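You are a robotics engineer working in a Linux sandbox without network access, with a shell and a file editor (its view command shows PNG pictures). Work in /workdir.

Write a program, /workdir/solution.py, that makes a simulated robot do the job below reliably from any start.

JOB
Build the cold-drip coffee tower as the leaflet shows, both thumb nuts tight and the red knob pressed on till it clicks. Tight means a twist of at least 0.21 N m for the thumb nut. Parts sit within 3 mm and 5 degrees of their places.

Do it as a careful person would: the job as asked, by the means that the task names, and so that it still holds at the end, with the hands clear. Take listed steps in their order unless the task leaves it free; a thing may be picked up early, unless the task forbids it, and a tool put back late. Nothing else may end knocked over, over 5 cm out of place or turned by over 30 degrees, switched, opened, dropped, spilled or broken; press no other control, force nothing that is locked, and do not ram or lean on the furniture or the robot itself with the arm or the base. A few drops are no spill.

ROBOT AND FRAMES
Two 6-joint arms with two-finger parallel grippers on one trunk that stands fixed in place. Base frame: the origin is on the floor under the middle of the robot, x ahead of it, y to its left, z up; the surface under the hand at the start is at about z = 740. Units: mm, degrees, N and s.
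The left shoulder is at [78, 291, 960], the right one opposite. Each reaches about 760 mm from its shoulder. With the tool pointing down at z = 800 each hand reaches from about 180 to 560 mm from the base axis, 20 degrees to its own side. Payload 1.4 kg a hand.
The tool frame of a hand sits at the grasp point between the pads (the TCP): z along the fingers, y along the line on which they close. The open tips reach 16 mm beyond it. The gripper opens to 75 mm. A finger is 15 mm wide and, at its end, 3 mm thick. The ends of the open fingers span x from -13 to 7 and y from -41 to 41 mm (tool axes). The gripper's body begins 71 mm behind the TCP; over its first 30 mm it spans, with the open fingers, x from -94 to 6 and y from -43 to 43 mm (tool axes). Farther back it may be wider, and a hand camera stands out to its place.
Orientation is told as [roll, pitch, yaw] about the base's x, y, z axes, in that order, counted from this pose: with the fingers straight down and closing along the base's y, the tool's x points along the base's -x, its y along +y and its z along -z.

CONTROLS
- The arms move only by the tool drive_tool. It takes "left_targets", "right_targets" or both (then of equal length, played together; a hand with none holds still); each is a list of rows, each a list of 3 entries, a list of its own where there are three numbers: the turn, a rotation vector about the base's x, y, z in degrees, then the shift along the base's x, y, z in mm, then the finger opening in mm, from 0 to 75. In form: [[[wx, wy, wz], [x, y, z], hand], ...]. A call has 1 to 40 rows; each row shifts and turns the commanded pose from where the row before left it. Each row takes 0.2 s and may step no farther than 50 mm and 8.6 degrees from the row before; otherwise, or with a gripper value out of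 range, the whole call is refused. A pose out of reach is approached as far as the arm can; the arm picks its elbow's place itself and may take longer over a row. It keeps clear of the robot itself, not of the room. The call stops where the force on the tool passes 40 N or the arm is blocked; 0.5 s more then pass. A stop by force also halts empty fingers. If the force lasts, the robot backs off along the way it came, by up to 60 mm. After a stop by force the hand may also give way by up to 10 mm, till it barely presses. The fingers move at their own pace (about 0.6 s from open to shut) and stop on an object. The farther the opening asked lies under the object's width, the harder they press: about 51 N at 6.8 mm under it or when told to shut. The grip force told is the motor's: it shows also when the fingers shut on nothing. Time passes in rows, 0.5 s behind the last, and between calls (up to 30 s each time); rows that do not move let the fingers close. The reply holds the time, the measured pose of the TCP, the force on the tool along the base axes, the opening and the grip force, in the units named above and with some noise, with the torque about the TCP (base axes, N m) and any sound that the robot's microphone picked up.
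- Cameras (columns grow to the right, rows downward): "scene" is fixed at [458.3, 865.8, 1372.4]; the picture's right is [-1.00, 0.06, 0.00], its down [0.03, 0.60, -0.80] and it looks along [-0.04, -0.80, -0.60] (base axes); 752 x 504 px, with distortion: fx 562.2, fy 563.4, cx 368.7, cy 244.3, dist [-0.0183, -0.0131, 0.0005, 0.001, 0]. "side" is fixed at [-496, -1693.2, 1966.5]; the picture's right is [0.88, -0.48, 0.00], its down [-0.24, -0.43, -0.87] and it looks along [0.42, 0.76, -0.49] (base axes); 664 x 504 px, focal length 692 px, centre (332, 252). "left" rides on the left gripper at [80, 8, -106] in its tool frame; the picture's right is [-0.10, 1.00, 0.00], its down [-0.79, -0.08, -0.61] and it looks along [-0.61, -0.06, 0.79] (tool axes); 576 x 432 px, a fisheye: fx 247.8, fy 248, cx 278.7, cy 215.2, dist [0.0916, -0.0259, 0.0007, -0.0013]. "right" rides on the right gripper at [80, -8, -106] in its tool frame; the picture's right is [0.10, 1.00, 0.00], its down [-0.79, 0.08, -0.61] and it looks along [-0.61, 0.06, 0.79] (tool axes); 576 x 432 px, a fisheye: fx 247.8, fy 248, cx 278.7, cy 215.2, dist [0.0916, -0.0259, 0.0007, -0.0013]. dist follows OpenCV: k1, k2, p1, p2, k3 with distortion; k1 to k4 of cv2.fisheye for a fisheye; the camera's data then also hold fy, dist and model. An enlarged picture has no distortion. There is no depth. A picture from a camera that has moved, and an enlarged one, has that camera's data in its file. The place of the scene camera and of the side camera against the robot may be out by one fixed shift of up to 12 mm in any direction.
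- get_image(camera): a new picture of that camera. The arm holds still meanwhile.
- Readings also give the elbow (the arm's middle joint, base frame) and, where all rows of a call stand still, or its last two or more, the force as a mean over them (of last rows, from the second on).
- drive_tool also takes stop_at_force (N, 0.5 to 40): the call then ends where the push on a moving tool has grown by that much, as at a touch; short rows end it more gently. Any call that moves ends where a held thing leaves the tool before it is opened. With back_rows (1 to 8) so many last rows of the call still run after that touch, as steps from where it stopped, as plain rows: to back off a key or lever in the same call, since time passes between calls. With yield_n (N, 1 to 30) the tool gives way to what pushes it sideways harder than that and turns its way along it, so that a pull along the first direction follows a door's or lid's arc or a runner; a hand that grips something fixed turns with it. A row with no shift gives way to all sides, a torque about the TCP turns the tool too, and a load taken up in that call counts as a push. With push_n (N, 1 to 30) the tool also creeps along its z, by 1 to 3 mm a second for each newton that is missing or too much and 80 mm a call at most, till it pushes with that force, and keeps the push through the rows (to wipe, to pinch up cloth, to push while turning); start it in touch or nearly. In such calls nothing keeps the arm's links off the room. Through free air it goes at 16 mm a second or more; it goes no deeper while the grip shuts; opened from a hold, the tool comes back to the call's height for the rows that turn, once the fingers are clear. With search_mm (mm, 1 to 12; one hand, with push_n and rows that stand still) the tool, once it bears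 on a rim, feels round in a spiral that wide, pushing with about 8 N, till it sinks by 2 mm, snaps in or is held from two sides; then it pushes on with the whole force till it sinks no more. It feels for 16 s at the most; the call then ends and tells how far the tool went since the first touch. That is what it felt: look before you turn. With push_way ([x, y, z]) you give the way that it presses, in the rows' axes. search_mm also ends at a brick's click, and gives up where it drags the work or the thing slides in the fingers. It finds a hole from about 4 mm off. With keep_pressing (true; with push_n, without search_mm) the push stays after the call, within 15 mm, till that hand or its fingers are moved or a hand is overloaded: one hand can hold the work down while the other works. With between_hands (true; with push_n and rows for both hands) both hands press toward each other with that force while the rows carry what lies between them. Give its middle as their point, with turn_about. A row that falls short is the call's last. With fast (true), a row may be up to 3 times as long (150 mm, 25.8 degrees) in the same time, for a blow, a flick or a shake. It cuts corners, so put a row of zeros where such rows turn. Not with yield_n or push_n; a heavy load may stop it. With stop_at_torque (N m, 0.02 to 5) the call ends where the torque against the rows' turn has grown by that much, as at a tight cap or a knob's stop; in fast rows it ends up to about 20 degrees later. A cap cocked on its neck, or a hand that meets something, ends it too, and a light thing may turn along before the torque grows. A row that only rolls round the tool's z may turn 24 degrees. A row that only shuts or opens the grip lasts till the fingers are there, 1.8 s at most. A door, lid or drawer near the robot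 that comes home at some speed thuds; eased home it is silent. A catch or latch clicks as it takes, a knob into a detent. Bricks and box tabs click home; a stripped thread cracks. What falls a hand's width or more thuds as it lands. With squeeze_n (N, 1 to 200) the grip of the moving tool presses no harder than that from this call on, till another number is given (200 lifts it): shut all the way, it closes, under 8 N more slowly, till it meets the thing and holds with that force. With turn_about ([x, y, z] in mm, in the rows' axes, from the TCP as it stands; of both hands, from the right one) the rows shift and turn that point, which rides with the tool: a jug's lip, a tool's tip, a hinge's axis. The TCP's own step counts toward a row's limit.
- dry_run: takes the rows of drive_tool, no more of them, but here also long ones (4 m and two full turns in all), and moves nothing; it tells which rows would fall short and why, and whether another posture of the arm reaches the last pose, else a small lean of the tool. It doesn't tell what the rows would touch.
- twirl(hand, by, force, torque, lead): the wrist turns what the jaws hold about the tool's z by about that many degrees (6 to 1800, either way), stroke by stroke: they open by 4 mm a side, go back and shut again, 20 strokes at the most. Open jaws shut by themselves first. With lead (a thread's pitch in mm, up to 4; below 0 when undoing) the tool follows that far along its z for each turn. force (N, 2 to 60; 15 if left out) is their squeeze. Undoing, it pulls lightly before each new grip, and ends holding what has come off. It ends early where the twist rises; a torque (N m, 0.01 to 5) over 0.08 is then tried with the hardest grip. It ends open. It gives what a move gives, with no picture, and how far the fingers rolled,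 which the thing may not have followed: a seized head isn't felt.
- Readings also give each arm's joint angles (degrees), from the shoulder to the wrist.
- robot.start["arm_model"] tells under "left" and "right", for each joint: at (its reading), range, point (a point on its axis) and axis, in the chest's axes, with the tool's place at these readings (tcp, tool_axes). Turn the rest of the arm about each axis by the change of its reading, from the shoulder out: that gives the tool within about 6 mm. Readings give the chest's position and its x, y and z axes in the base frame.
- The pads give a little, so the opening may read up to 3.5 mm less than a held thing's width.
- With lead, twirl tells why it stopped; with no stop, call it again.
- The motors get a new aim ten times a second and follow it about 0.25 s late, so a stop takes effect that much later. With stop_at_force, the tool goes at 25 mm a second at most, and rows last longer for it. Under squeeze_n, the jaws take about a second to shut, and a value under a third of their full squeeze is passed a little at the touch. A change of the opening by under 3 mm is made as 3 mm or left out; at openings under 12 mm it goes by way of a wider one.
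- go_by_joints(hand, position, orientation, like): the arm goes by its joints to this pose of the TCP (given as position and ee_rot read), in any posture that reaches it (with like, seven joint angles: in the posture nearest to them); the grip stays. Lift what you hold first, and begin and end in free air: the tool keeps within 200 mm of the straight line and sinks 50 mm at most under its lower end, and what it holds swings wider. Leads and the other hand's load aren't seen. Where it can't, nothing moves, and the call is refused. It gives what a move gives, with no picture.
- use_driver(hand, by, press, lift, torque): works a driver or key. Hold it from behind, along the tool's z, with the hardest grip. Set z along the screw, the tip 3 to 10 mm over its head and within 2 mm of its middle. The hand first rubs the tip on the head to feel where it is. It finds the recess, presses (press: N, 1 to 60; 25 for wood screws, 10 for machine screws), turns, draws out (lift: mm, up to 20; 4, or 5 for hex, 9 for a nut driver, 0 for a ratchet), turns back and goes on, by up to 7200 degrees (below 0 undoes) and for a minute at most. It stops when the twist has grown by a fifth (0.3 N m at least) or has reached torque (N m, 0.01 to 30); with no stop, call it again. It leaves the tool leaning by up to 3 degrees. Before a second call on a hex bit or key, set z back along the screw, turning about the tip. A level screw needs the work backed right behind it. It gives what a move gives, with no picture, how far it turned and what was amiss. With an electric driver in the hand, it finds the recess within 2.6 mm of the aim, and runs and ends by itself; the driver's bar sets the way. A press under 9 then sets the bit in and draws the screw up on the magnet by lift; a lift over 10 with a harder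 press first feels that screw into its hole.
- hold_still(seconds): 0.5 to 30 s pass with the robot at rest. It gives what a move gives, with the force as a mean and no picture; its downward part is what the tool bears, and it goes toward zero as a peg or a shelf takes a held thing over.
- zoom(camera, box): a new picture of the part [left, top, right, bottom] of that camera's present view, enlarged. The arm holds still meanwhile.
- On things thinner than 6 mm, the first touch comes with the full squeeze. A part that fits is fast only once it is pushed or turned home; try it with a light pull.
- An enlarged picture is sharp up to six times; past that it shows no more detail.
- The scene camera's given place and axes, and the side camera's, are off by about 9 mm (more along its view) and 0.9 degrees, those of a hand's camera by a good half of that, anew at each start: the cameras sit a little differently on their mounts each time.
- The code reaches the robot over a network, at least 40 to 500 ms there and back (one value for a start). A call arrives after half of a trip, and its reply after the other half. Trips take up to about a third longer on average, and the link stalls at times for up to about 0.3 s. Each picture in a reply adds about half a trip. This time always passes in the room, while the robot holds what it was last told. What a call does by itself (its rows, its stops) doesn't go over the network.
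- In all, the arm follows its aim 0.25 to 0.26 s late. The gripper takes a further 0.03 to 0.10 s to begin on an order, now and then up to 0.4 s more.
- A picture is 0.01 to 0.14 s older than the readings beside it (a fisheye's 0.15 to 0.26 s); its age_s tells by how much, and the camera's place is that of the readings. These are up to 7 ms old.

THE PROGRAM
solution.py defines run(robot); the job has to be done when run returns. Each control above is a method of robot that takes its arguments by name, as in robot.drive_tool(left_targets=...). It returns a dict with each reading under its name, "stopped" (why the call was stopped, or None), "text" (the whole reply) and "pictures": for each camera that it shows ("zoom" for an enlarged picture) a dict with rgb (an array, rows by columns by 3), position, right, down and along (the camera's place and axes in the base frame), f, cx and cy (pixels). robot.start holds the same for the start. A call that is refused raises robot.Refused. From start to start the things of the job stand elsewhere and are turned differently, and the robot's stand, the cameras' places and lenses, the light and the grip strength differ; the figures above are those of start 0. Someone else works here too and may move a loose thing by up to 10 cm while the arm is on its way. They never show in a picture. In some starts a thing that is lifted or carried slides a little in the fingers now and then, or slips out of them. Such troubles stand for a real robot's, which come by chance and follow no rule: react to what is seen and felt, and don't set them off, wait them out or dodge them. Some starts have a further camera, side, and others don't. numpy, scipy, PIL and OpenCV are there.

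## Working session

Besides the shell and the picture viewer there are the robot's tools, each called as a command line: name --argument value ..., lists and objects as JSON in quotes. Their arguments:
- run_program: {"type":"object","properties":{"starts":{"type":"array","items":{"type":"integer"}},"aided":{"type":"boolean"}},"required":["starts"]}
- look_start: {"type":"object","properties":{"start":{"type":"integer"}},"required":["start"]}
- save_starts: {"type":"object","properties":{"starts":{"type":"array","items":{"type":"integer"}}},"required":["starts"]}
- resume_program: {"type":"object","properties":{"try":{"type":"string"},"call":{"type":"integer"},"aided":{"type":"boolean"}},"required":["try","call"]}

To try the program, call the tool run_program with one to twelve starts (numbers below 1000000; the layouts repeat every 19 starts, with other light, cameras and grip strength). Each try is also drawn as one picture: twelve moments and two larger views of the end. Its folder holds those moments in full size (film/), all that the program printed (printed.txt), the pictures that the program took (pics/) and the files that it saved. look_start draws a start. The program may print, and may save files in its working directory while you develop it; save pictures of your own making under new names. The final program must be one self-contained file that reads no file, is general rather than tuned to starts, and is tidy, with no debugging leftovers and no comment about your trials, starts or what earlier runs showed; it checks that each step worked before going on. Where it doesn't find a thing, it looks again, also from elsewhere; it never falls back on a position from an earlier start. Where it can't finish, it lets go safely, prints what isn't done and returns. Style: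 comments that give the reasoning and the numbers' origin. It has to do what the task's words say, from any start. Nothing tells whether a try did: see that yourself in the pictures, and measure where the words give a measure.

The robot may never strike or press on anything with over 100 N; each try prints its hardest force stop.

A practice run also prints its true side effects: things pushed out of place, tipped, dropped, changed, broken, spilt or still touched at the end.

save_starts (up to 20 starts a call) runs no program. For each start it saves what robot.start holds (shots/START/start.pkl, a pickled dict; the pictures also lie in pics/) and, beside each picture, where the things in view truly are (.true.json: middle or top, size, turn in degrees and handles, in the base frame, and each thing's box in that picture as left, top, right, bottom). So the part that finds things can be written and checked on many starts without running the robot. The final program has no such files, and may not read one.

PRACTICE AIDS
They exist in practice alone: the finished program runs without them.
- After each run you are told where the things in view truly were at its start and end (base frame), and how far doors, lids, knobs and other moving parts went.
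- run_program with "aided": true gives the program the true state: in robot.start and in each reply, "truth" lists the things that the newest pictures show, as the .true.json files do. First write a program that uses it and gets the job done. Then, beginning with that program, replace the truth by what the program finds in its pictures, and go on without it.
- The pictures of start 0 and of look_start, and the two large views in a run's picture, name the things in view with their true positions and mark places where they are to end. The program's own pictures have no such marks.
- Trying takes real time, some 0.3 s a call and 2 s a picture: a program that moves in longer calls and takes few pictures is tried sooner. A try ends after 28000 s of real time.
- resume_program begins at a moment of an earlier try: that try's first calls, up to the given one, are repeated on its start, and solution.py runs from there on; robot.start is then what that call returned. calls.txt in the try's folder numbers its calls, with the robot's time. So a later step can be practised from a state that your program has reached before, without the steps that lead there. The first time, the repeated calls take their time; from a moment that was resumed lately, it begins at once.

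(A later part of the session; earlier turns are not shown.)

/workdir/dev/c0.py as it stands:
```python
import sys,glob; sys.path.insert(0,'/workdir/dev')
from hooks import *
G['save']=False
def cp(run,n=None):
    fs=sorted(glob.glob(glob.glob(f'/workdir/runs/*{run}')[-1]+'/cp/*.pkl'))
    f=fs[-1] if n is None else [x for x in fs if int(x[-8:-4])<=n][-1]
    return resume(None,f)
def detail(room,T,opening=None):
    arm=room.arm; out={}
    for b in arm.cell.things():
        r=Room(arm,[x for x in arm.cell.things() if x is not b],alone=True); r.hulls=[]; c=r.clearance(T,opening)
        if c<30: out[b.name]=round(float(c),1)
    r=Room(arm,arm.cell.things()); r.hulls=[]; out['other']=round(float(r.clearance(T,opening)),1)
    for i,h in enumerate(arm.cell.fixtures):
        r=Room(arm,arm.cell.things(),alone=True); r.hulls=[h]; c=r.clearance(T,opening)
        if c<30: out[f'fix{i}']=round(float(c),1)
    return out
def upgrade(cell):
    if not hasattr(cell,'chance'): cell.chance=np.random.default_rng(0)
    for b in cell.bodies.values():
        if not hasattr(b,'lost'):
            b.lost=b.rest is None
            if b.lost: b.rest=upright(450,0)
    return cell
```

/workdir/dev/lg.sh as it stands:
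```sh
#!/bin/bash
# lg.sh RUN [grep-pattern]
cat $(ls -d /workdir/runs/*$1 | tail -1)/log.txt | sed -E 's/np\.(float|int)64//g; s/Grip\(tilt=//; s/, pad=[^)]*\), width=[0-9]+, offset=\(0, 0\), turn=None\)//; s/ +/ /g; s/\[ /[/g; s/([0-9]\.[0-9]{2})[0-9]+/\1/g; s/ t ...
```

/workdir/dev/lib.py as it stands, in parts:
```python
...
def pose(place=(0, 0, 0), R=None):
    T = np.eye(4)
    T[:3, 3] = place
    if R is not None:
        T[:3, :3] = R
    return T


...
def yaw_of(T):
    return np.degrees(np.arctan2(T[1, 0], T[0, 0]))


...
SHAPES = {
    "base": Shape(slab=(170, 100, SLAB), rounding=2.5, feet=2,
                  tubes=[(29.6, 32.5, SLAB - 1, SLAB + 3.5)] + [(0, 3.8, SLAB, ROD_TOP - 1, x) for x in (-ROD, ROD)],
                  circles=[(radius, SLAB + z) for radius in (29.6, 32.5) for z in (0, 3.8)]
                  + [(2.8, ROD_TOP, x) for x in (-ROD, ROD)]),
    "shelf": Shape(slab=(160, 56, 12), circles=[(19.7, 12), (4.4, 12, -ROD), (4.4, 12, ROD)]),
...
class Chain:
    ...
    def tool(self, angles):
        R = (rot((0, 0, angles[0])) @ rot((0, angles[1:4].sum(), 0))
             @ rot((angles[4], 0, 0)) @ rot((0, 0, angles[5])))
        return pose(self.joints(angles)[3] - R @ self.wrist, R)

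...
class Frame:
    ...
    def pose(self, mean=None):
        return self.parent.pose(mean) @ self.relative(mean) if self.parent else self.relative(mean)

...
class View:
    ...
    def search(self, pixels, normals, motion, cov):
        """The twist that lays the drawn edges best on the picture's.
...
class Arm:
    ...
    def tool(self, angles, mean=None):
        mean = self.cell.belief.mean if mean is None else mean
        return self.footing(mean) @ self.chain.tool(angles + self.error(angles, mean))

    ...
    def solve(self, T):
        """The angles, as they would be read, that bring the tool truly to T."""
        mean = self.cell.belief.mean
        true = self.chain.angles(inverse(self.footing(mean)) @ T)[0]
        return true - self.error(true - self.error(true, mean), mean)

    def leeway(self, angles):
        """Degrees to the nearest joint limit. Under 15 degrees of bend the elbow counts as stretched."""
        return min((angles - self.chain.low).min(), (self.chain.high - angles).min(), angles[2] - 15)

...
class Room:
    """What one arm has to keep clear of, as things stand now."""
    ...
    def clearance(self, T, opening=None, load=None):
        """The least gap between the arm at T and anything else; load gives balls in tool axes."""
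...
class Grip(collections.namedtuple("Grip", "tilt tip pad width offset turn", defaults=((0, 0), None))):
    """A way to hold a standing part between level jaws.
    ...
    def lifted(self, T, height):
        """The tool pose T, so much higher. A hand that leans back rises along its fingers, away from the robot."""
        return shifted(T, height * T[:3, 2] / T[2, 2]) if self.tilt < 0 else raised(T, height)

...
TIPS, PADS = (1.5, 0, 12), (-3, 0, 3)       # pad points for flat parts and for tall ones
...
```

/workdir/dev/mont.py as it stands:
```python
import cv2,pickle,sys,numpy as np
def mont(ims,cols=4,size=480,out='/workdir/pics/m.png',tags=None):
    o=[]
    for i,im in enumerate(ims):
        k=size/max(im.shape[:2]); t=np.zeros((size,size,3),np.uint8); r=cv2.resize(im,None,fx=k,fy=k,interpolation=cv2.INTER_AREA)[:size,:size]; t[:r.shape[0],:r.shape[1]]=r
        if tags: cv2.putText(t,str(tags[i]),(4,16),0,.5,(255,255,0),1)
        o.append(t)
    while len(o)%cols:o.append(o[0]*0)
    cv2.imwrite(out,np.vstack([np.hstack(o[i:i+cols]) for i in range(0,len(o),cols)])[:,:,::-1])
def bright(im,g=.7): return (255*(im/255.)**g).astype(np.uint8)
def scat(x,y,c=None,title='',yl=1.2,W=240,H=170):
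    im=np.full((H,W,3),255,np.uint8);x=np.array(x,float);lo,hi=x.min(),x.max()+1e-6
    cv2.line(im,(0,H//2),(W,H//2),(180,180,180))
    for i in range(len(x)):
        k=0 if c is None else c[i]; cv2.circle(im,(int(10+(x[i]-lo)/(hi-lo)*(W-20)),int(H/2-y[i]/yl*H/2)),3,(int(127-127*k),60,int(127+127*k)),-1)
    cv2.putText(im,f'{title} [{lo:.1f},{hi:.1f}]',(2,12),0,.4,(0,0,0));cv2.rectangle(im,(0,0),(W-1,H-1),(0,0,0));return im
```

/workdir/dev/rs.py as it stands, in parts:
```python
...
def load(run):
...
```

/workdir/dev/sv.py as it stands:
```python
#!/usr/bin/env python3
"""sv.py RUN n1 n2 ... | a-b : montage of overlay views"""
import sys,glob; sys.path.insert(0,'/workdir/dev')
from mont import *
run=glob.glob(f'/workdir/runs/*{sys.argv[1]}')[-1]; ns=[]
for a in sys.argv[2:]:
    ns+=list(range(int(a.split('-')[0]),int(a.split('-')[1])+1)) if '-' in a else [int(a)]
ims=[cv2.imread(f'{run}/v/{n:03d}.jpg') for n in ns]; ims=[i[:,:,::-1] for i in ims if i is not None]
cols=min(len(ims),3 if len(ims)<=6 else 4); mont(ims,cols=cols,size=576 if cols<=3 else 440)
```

```bash
cd /workdir && W=170 dev/lg.sh 039_start14 | awk -F'[][ ]' '($2>=500 && $2<=541) || ($2>=590 && $2<=601)' | grep -v ' v [0-9]* [LR] base' | cut -c1-150
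```

```text
[501 r1067] v 175 L short 2 ok q0.96 s0.9 n162 d[0.1 -0.2 1. ] [0.2 -0. -0.2]
[503 r1069] take miss [0.08 -0.36 -6.85]
[504 r1070] take miss [0.94 -0.05 -1.52]
[505 r1070] take miss [1.02 -0.45 0.65]
[507 r1072] closed 17.0 [0.59 -0.24 -0.39 0.15 -0.54 0.18]
[511 r1083] v 176 R short 2 ok q0.99 s1.7 n65 d[-1. -5.7 -3.3] [-0.3 0.1 0.2]
[512 r1086] v 177 L short 2 ok q0.94 s2.0 n119 d[-0.2 -0.1 0.5] [-0.2 0.4 0. ]
[512 r1086] inspect [-1.14 4.35 21.82] lean 1.0 yaw -44.4
[512 r1086] TROUBLE fitting the short has slid in the fingers
[513 r1088] TROUBLE short 2 the short has slid in the fingers truth [([541.0, 251.0, 785.0], -107.0, 0), ([296.0, 67.0, 1020.0], -139.0, 1)] base [([2
[513 r1088] CP short 2
[515 r1093] v 178 L short 2 ok q0.98 s1.4 n147 d[0. -0.1 -0.6] [-3.3 -0.1 -0. ]
[521 r1102] set down at [421.98 120.31 739.08] 0.63
[524 r1106] v 179 L short 2 ok q0.84 s1.0 n169 d[0.3 1.9 0.1] [-0.1 0.1 0.4]
[524 r1107] plan short 2 21.8 left (45, tip=45, (0), (-45))
[527 r1112] v 180 L short 2 ok q0.94 s0.7 n150 d[-2.2 -0.6 -0.2] [-0.1 0.1 0.1]
[530 r1115] v 181 L short 2 ok q0.96 s0.7 n160 d[0.2 -0.6 0.5] [0.1 0. 0. ]
[533 r1118] take miss [-0.7 0.05 -7.72]
[534 r1118] take miss [-1.03 -0.25 -4.64]
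[535 r1119] take miss [-0.16 0.65 0.36]
[536 r1121] closed 16.0 [-0.13 0.65 -0.37 0.02 -0.72 -0.31]
[539 r1131] v 182 R short 2 ok q0.98 s1.6 n66 d[0.6 -6. -2.3] [-0.1 0.1 0.2]
[540 r1133] v 183 L short 2 ok q0.96 s1.4 n119 d[0.3 0. 0.2] [-0.1 -0.1 0. ]
[540 r1133] inspect [-1.94 3.54 19.37] lean 0.1 yaw -57.6
[540 r1133] TROUBLE fitting the short has slid in the fingers
[541 r1136] TROUBLE short 2 the short has slid in the fingers truth [([296.0, 66.0, 1017.0], -155.0, 0), ([423.0, 116.0, 775.0], -123.0, 0)] base [([2
[541 r1136] CP short 2
[591 r1228] take miss [-0.77 0.45 -7.78]
[592 r1228] take miss [1.06 -0.85 -0.79]
[593 r1229] take miss [0.45 -0.27 0.51]
[594 r1230] closed 16.6 [-0.72 0.15 -0.02 -0.63 -0.75 0.11]
[599 r1253] v 198 R short 1 ok q0.79 s1.6 n91 d[-1.1 -3.9 -0.4] [-1.1 -0.5 0.3]
[600 r1255] v 199 L short 1 ok q0.66 s1.7 n100 d[0.4 0.1 0.4] [-0.1 0.2 -0. ]
[600 r1255] v 199 L short 1 ok q0.73 s3.4 n100 d[-0.9 2.9 -7.9] [1.9 1.3 -0. ]
[600 r1255] v 199 L short 1 ok q0.87 s4.0 n110 d[2.1 -3.5 -18.4] [-7.3 -4.2 0. ]
[600 r1255] inspect [6.27 9.22 -5.76] lean 8.5 yaw -86.8
[600 r1255] TROUBLE fitting the short has slid in the fingers
[601 r1257] TROUBLE short 1 the short has slid in the fingers truth [([293.0, -51.0, 994.0], -171.0, 3), ([298.0, 63.0, 905.0], -134.0, 0)] base [([29
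[601 r1257] CP short 1
```

```bash
cd /workdir && W=200 dev/lg.sh 039_start26 | awk -F'[][ ]' '($2>=243 && $2<=400)' | grep -v ' v [0-9]* [LR] \|examine\|CP' | cut -c1-170 | head -40; cat > dev/t1.py <<'E'
import sys; sys.path.insert(0,'/workdir/dev')
from hooks import *
import lib; lib.log=lambda *a:None
cell,tag,*_=pickle.load(open('/workdir/runs/039_start26/cp/0396.pkl','rb'))
for b in cell.bodies.values(): b.shape=SHAPES[b.kind]
body=cell.bodies['long 1']; print(body.pose(),cell.bodies['base'].pose()[:3,3],yaw_of(cell.bodies['base'].pose()))
for arm in cell.arms:
  room=Room(arm,[body],alone=True)
  for tilt in (5,20,35,50,68,74):
    g=Grip(tilt,73,PADS,18); out=[]
    for h in range(-150,151,15):
        Ps=[g.lifted(g.tool(body.pose(),h),z) for z in (4,28,52)]
        if min(arm.leeway(arm.solve(T)) for T in Ps)>2:
            out.append(f"{h}:{min(room.clearance(T,36) for T in Ps):.0f}/{min(room.clearance(T,26) for T in Ps):.0f}")
    print(arm.side,tilt,' '.join(out))
E
python3 dev/t1.py
```

```text
[245 r378] take miss [-0.69 0.61 -8.26]
[246 r379] take miss [1.87 1.5 2.56]
[247 r380] take miss [0.02 -0.27 0.66]
[248 r381] closed 16.1 [-0.58 -0.27 -0.31 0.35 -0.64 0.4 ]
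[251 r394] STOPPED drive_tool stopped in row 27 (left hand): the held thing left the tool; the commanded pose is now the measured one
[251 r394] SOUND heard thud
[251 r394] SLIP long 1 [311.4 -55.39 982.85] 0.0 truth [([328.0, -41.0, 808.0], -166.0, 3), ([297.0, 65.0, 808.0], 163.0, 0)] base [([298.0, 4.0, 852.0], -89.0, 0)]
[251 r394] TROUBLE long 1 the long slipped out of the fingers truth [([328.0, -41.0, 808.0], -166.0, 3), ([297.0, 65.0, 808.0], 163.0, 0)] base [([298.0, 4.0, 852.0], -89
[254 r402] sighting long 1 [328.4 -41.39 740. ] 0 0.41
[258 r412] sighting long 1 [223.4 -143.39 740. ] 0 0.24
[264 r424] sighting long 1 [326.5 -53.42 767. ] 90 0.34
[268 r433] sighting long 1 [223.4 -179.39 740. ] 0 0.31
[312 r527] sighting long 1 [229.79 -435.99 749. ] 90 0.21
[317 r537] sighting long 1 [229.79 -465.99 749. ] 90 0.2
[321 r542] sighting long 1 [229. 233. 740.] 0 0.2
[326 r552] sighting long 1 [235.79 145.01 749. ] 90 0.19
[330 r557] sighting long 1 [232.79 103.01 749. ] 90 0.19
[334 r563] sighting long 1 [226.79 -332.99 749. ] 90 0.19
[340 r583] sighting long 1 [608. -29. 740.] 0 0.17
[345 r596] sighting long 1 [605. -140. 740.] 0 0.17
[349 r602] sighting long 1 [230.83 -156.83 749. ] 90 0.16
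[353 r610] sighting long 1 [235. 263. 740.] 0 0.15
[358 r623] sighting long 1 [241.79 370.01 749. ] 90 0.14
[362 r631] sighting long 1 [241.79 433.01 749. ] 90 0.14
[366 r642] sighting long 1 [435.83 363.17 761. ] 90 0.13
[370 r650] sighting long 1 [304. 0. 758.] 0 0.13
[374 r663] sighting long 1 [427.92 306.83 749. ] 90 0.13
[378 r672] sighting long 1 [605. -265. 740.] 0 0.13
[383 r682] sighting long 1 [385. -358. 740.] 0 0.13
[387 r690] sighting long 1 [379. -107. 740.] 0 0.12
[391 r698] sighting long 1 [711.92 231.83 760.97] 90 0.12
[396 r710] found long 1 [719.17 250.73 750.73] 88 truth [([329.0, -43.0, 808.0], -166.0, 0), ([297.0, 65.0, 808.0], 163.0, 0)] base [([298.0, 4.0, 852.0], -89.0, 0)]
[396 r710] TROUBLE long 1 the long is out of reach truth [([329.0, -43.0, 808.0], -166.0, 0), ([297.0, 65.0, 808.0], 163.0, 0)] base [([298.0, 4.0, 852.0], -89.0, 0)]
[396 r710] TROUBLE long 1 the long is out of reach truth [([329.0, -43.0, 808.0], -166.0, 0), ([297.0, 65.0, 808.0], 163.0, 0)] base [([298.0, 4.0, 852.0], -89.0, 0)]
[396 r711] TROUBLE long 1 the long is out of reach truth [([329.0, -43.0, 808.0], -166.0, 0), ([297.0, 65.0, 808.0], 163.0, 0)] base [([298.0, 4.0, 852.0], -89.0, 0)]
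[396 r711] TROUBLE long 1 the long is out of reach truth [([329.0, -43.0, 808.0], -166.0, 0), ([297.0, 65.0, 808.0], 163.0, 0)] base [([298.0, 4.0, 852.0], -89.0, 0)]
[397 r715] USAGE cpu 110 MB 606
[[  0.    -0.98   0.19 709.71]
 [  0.04   0.19   0.98 201.67]
 [ -1.     0.     0.04 748.89]
 [  0.     0.     0.     1.  ]] [296.23   0.9  740.  ] 90.48670146574399
left 5 
left 20 
left 35 
left 50 -30:27/27 -15:27/27 0:20/20 15:23/23
left 68 -60:26/26 -45:35/35 -30:26/26 -15:21/21 0:17/17 15:23/23 30:38/38
left 74 -60:21/21 -45:23/23 -30:23/23 -15:23/23 0:23/23 15:23/23 30:23/23 45:23/23
right 5 
right 20 
right 35 
right 50 
right 68 
right 74 
```

```bash
cd /workdir && W=200 dev/lg.sh 039_start26 | awk -F'[][ ]' '($2>=252 && $2<=268) || $2>=391' | grep 'examine\| v ' | cut -c1-170 | head -40; ls runs/039_start26/cp | head -20 | tr '\n' ' '; cat dev/q16.py; python3 dev/sv.py 039_start26 $(ls runs/039_start26/v/*.jpg | sed 's/.*\///;s/.jpg//' | awk '$1>=0' | tail -200 | head -0) 2>/dev/null; grep -n "thud" runs/039_start26/log.txt | head
```

```text
[258 r412] examine long 1 [317.9 -26.39 740. ] 0 [((0.84), (119), (0.7), (4.9)), ((0.69), (65), (0.4), (4.0))]
[258 r412] examine long 1 [333.93 -85.16 749. ] 90 [((0.42), (39), (0.2), (3.2)), ((0.28), (28), (0.2), (2.9))]
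[258 r412] examine long 1 [343.4 -32.39 740. ] 0 [((0.48), (140), (0.8), (1.5)), ((0.87), (74), (0.5), (3.5))]
[258 r412] examine long 1 [320.1 -54.24 749. ] 90 [((0.15), (96), (0.7), (6.5)), ((0.58), (89), (0.6), (1.3))]
[258 r412] v 83 R long 1 BAD q0.59 s6.7 n140 d[-23.5 0.4 -0.3] [0.3 0.5 0.6]
[262 r419] examine long 1 [224.9 -122.39 740. ] 0 [((0.67), (178), (1.0), (4.0)), ((0.44), (166), (0.9), (2.2))]
[262 r419] examine long 1 [231.69 -166.38 749. ] 90 [((0.45), (158), (1.0), (1.5)), ((0.46), (157), (1.0), (3.8))]
[268 r433] examine long 1 [322.4 -26.39 740. ] 0 [((0.96), (135), (0.6), (4.8)), ((0.46), (145), (0.7), (1.4))]
[268 r433] examine long 1 [325.66 -56.78 767. ] 90 [((0.61), (242), (1.0), (0.7)), ((0.47), (143), (1.0), (1.1))]
[268 r433] examine long 1 [333.23 -85.21 749. ] 90 [((0.69), (127), (0.5), (1.8)), ((0.51), (37), (0.3), (2.9))]
[391 r698] examine long 1 [398.99 -86.9 749. ] 90 [((0.26), (119), (0.8), (1.9)), ((0.27), (118), (0.9), (3.6))]
[396 r710] examine long 1 [688.5 223.34 749. ] 90 [((0.79), (77), (0.5), (3.7)), ((0.81), (91), (0.5), (4.9))]
[396 r710] examine long 1 [709.5 202.34 749. ] 90 [((0.88), (70), (0.5), (1.0)), ((0.84), (83), (0.5), (1.3))]
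[396 r710] v 143 L long 1 ok q0.87 s0.7 n70 d[0.2 -0.4 -1.5] [-1.9 -1.7 0. ]
[396 r710] v 144 L long 1 ok q0.80 s0.4 n85 d[0. 0. 0.4] [-0.4 -0.4 0.2]
0041.pkl 0151.pkl 0238.pkl 0251.pkl 0254.seek 0258.examine 0262.examine 0264.seek 0268.examine 0272.examine 0274.seek 0277.seek 0280.seek 0283.seek 0286.seek 0288.seek 0289.seek 0291.seek 0292.seek 0294.seek from c0 import *
import time
for f in sys.argv[1:]:
    cell,tag,extra=resume(None,f)
    truth=extra[-1]; body=extra[0]; print([(t['centre'],t['tilt']) for t in truth if NAMES.get(t['name'])==body.kind])
    if tag=='seek':
        body,view,centre,_=extra
        t=time.time(); blank_known(cell,view); s=sightings(cell,body,view,centre,130,3,2)
        print(f[-9:],centre,[(round(float(sc),2),round(lean_of(T)),carry(T,(0,0,body.shape.height/2)).round()) for sc,T in s[:4]],round(time.time()-t,1))
    else:
        body,views,centre,_=extra
        if len(sys.argv)==2: centre=np.array([t['centre'] for t in truth if NAMES.get(t['name'])==body.kind][0],float)+(8,-6,0)
        for view in views:
            cell.recall(view.reads)
            for sc,T in sightings(cell,body,view,centre,30,1.5):
                suppose(body,T,2.5); fits=[cell.compare(v,body) for v in views]
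                print(round(float(sc),2),round(lean_of(T)),carry(T,(0,0,body.shape.height/2)).round(),[fit and (round(float(fit.quality),2),int(fit.count),round(float(fit.share),1),round(float(fit.surprise),1)) for fit in fits])
148:[251 t401 r394] SOUND heard thud
```

```bash
cd /workdir && cat > dev/q18.py <<'E'
import sys,pickle,glob,re,numpy as np
for d in sys.argv[1:]:
    L=open(f'runs/{d}/log.txt').read()
    m=re.search(r'\[(\d+) t\d+ r\d+\] DONE lid',L)
    if not m: continue
    fs=sorted(glob.glob(f'runs/{d}/v/*.pkl')); out=[]
    rows=[]
    for f in fs[-45:]:
        p=pickle.load(open(f,'rb')); t={x['name']:x for x in p['truth']}
        if all(k in t for k in ('dripper base','reservoir lid','valve rod','seat collar')) and t['reservoir lid']['centre'][2]==1017:
            b=np.array(t['dripper base']['centre'][:2])
            r=' '.join(str((np.array(t[k]['centre'][:2])-b).astype(int))+str(t[k]['tilt']) for k in ('seat collar','water reservoir','valve rod','reservoir lid'))
            if not rows or rows[-1][1]!=r: rows.append((f[-7:-4],r))
    print(d,rows[-3:])
E
python3 dev/q18.py $(cd runs; ls -d 039_* 037_*)
```

```text
037_start13 [('396', '[-1  0]0 [-1  0]0 [0 0]0 [ 0 -1]0'), ('404', '[-1  0]0 [-1  0]0 [0 0]0 [0 0]0'), ('406', '[0 0]0 [0 1]0 [0 0]0 [0 1]0')]
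037_start16 [('339', '[1 1]0 [1 1]0 [2 2]0 [2 2]0'), ('341', '[1 1]0 [1 1]0 [2 1]1 [2 1]0'), ('343', '[1 1]0 [2 2]0 [2 2]0 [2 2]0')]
037_start17 [('377', '[0 0]0 [ 0 -1]0 [ 0 -1]0 [0 0]0'), ('379', '[0 0]0 [ 0 -1]0 [-1 -1]1 [-1 -1]0'), ('381', '[1 0]0 [1 1]0 [1 1]0 [1 0]0')]
037_start3 [('648', '[0 1]0 [-1  0]0 [-1  0]0 [-1  0]0'), ('656', '[0 1]0 [-1  0]0 [-1  1]1 [-1  1]0'), ('658', '[0 1]0 [-1  0]0 [0 1]0 [0 2]0')]
037_start31 [('446', '[-1  0]0 [-1  1]0 [-1  1]0 [-1  2]0'), ('452', '[-1  0]0 [-1  1]0 [-1  1]1 [-2  1]0'), ('454', '[-1  0]0 [-1  1]0 [0 1]0 [0 2]0')]
037_start4 [('341', '[0 0]0 [0 1]0 [0 1]0 [1 1]0'), ('349', '[0 0]0 [0 1]0 [0 1]1 [0 2]0'), ('351', '[0 1]0 [0 1]0 [1 1]0 [1 2]0')]
037_start5 [('449', '[ 1 -1]0 [1 0]0 [1 0]0 [1 1]0'), ('451', '[ 1 -1]0 [1 0]0 [1 0]0 [1 0]0'), ('453', '[ 0 -1]0 [0 0]0 [1 0]0 [1 1]0')]
039_start14 [('433', '[-1  1]0 [-1  1]0 [-1  1]0 [-1  1]0'), ('434', '[-1  1]0 [-1  1]0 [-1  1]1 [-1  1]0'), ('435', '[0 1]0 [0 1]0 [0 2]0 [0 2]0')]
039_start15 [('353', '[0 1]0 [0 2]0 [0 2]0 [0 3]0'), ('355', '[0 1]0 [0 2]0 [0 2]1 [-1  3]0'), ('357', '[0 1]0 [1 2]0 [1 2]0 [1 3]0')]
039_start18 [('337', '[0 0]0 [0 0]0 [1 0]0 [1 0]0'), ('345', '[0 0]0 [0 0]0 [ 1 -1]1 [1 0]0'), ('347', '[0 1]0 [1 0]0 [1 0]0 [1 0]0')]
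039_start27 [('343', '[-1  0]0 [-1  1]0 [-1  1]0 [-1  2]0'), ('345', '[-1  0]0 [-1  1]0 [0 2]1 [0 2]0'), ('347', '[-1  1]0 [-1  2]0 [0 2]0 [0 2]0')]
039_start3 [('433', '[-1  1]0 [-1  1]0 [-1  2]1 [-1  2]0'), ('434', '[-1  1]0 [-1  1]0 [0 2]1 [-1  2]0'), ('435', '[0 1]0 [-1  2]0 [0 2]0 [0 2]0')]
039_start30 [('347', '[0 1]0 [0 1]0 [0 2]0 [1 2]0'), ('355', '[0 1]0 [0 1]0 [0 1]1 [0 1]0'), ('357', '[0 1]0 [0 1]0 [1 2]0 [1 2]0')]
039_start40 [('551', '[0 1]0 [0 2]0 [0 2]0 [0 3]0'), ('565', '[0 0]0 [1 0]0 [ 2 -1]0 [ 2 -1]0')]
039_start47 [('327', '[0 1]0 [1 1]0 [1 1]0 [1 1]0'), ('337', '[0 1]0 [1 1]0 [1 1]0 [1 2]0')]
```

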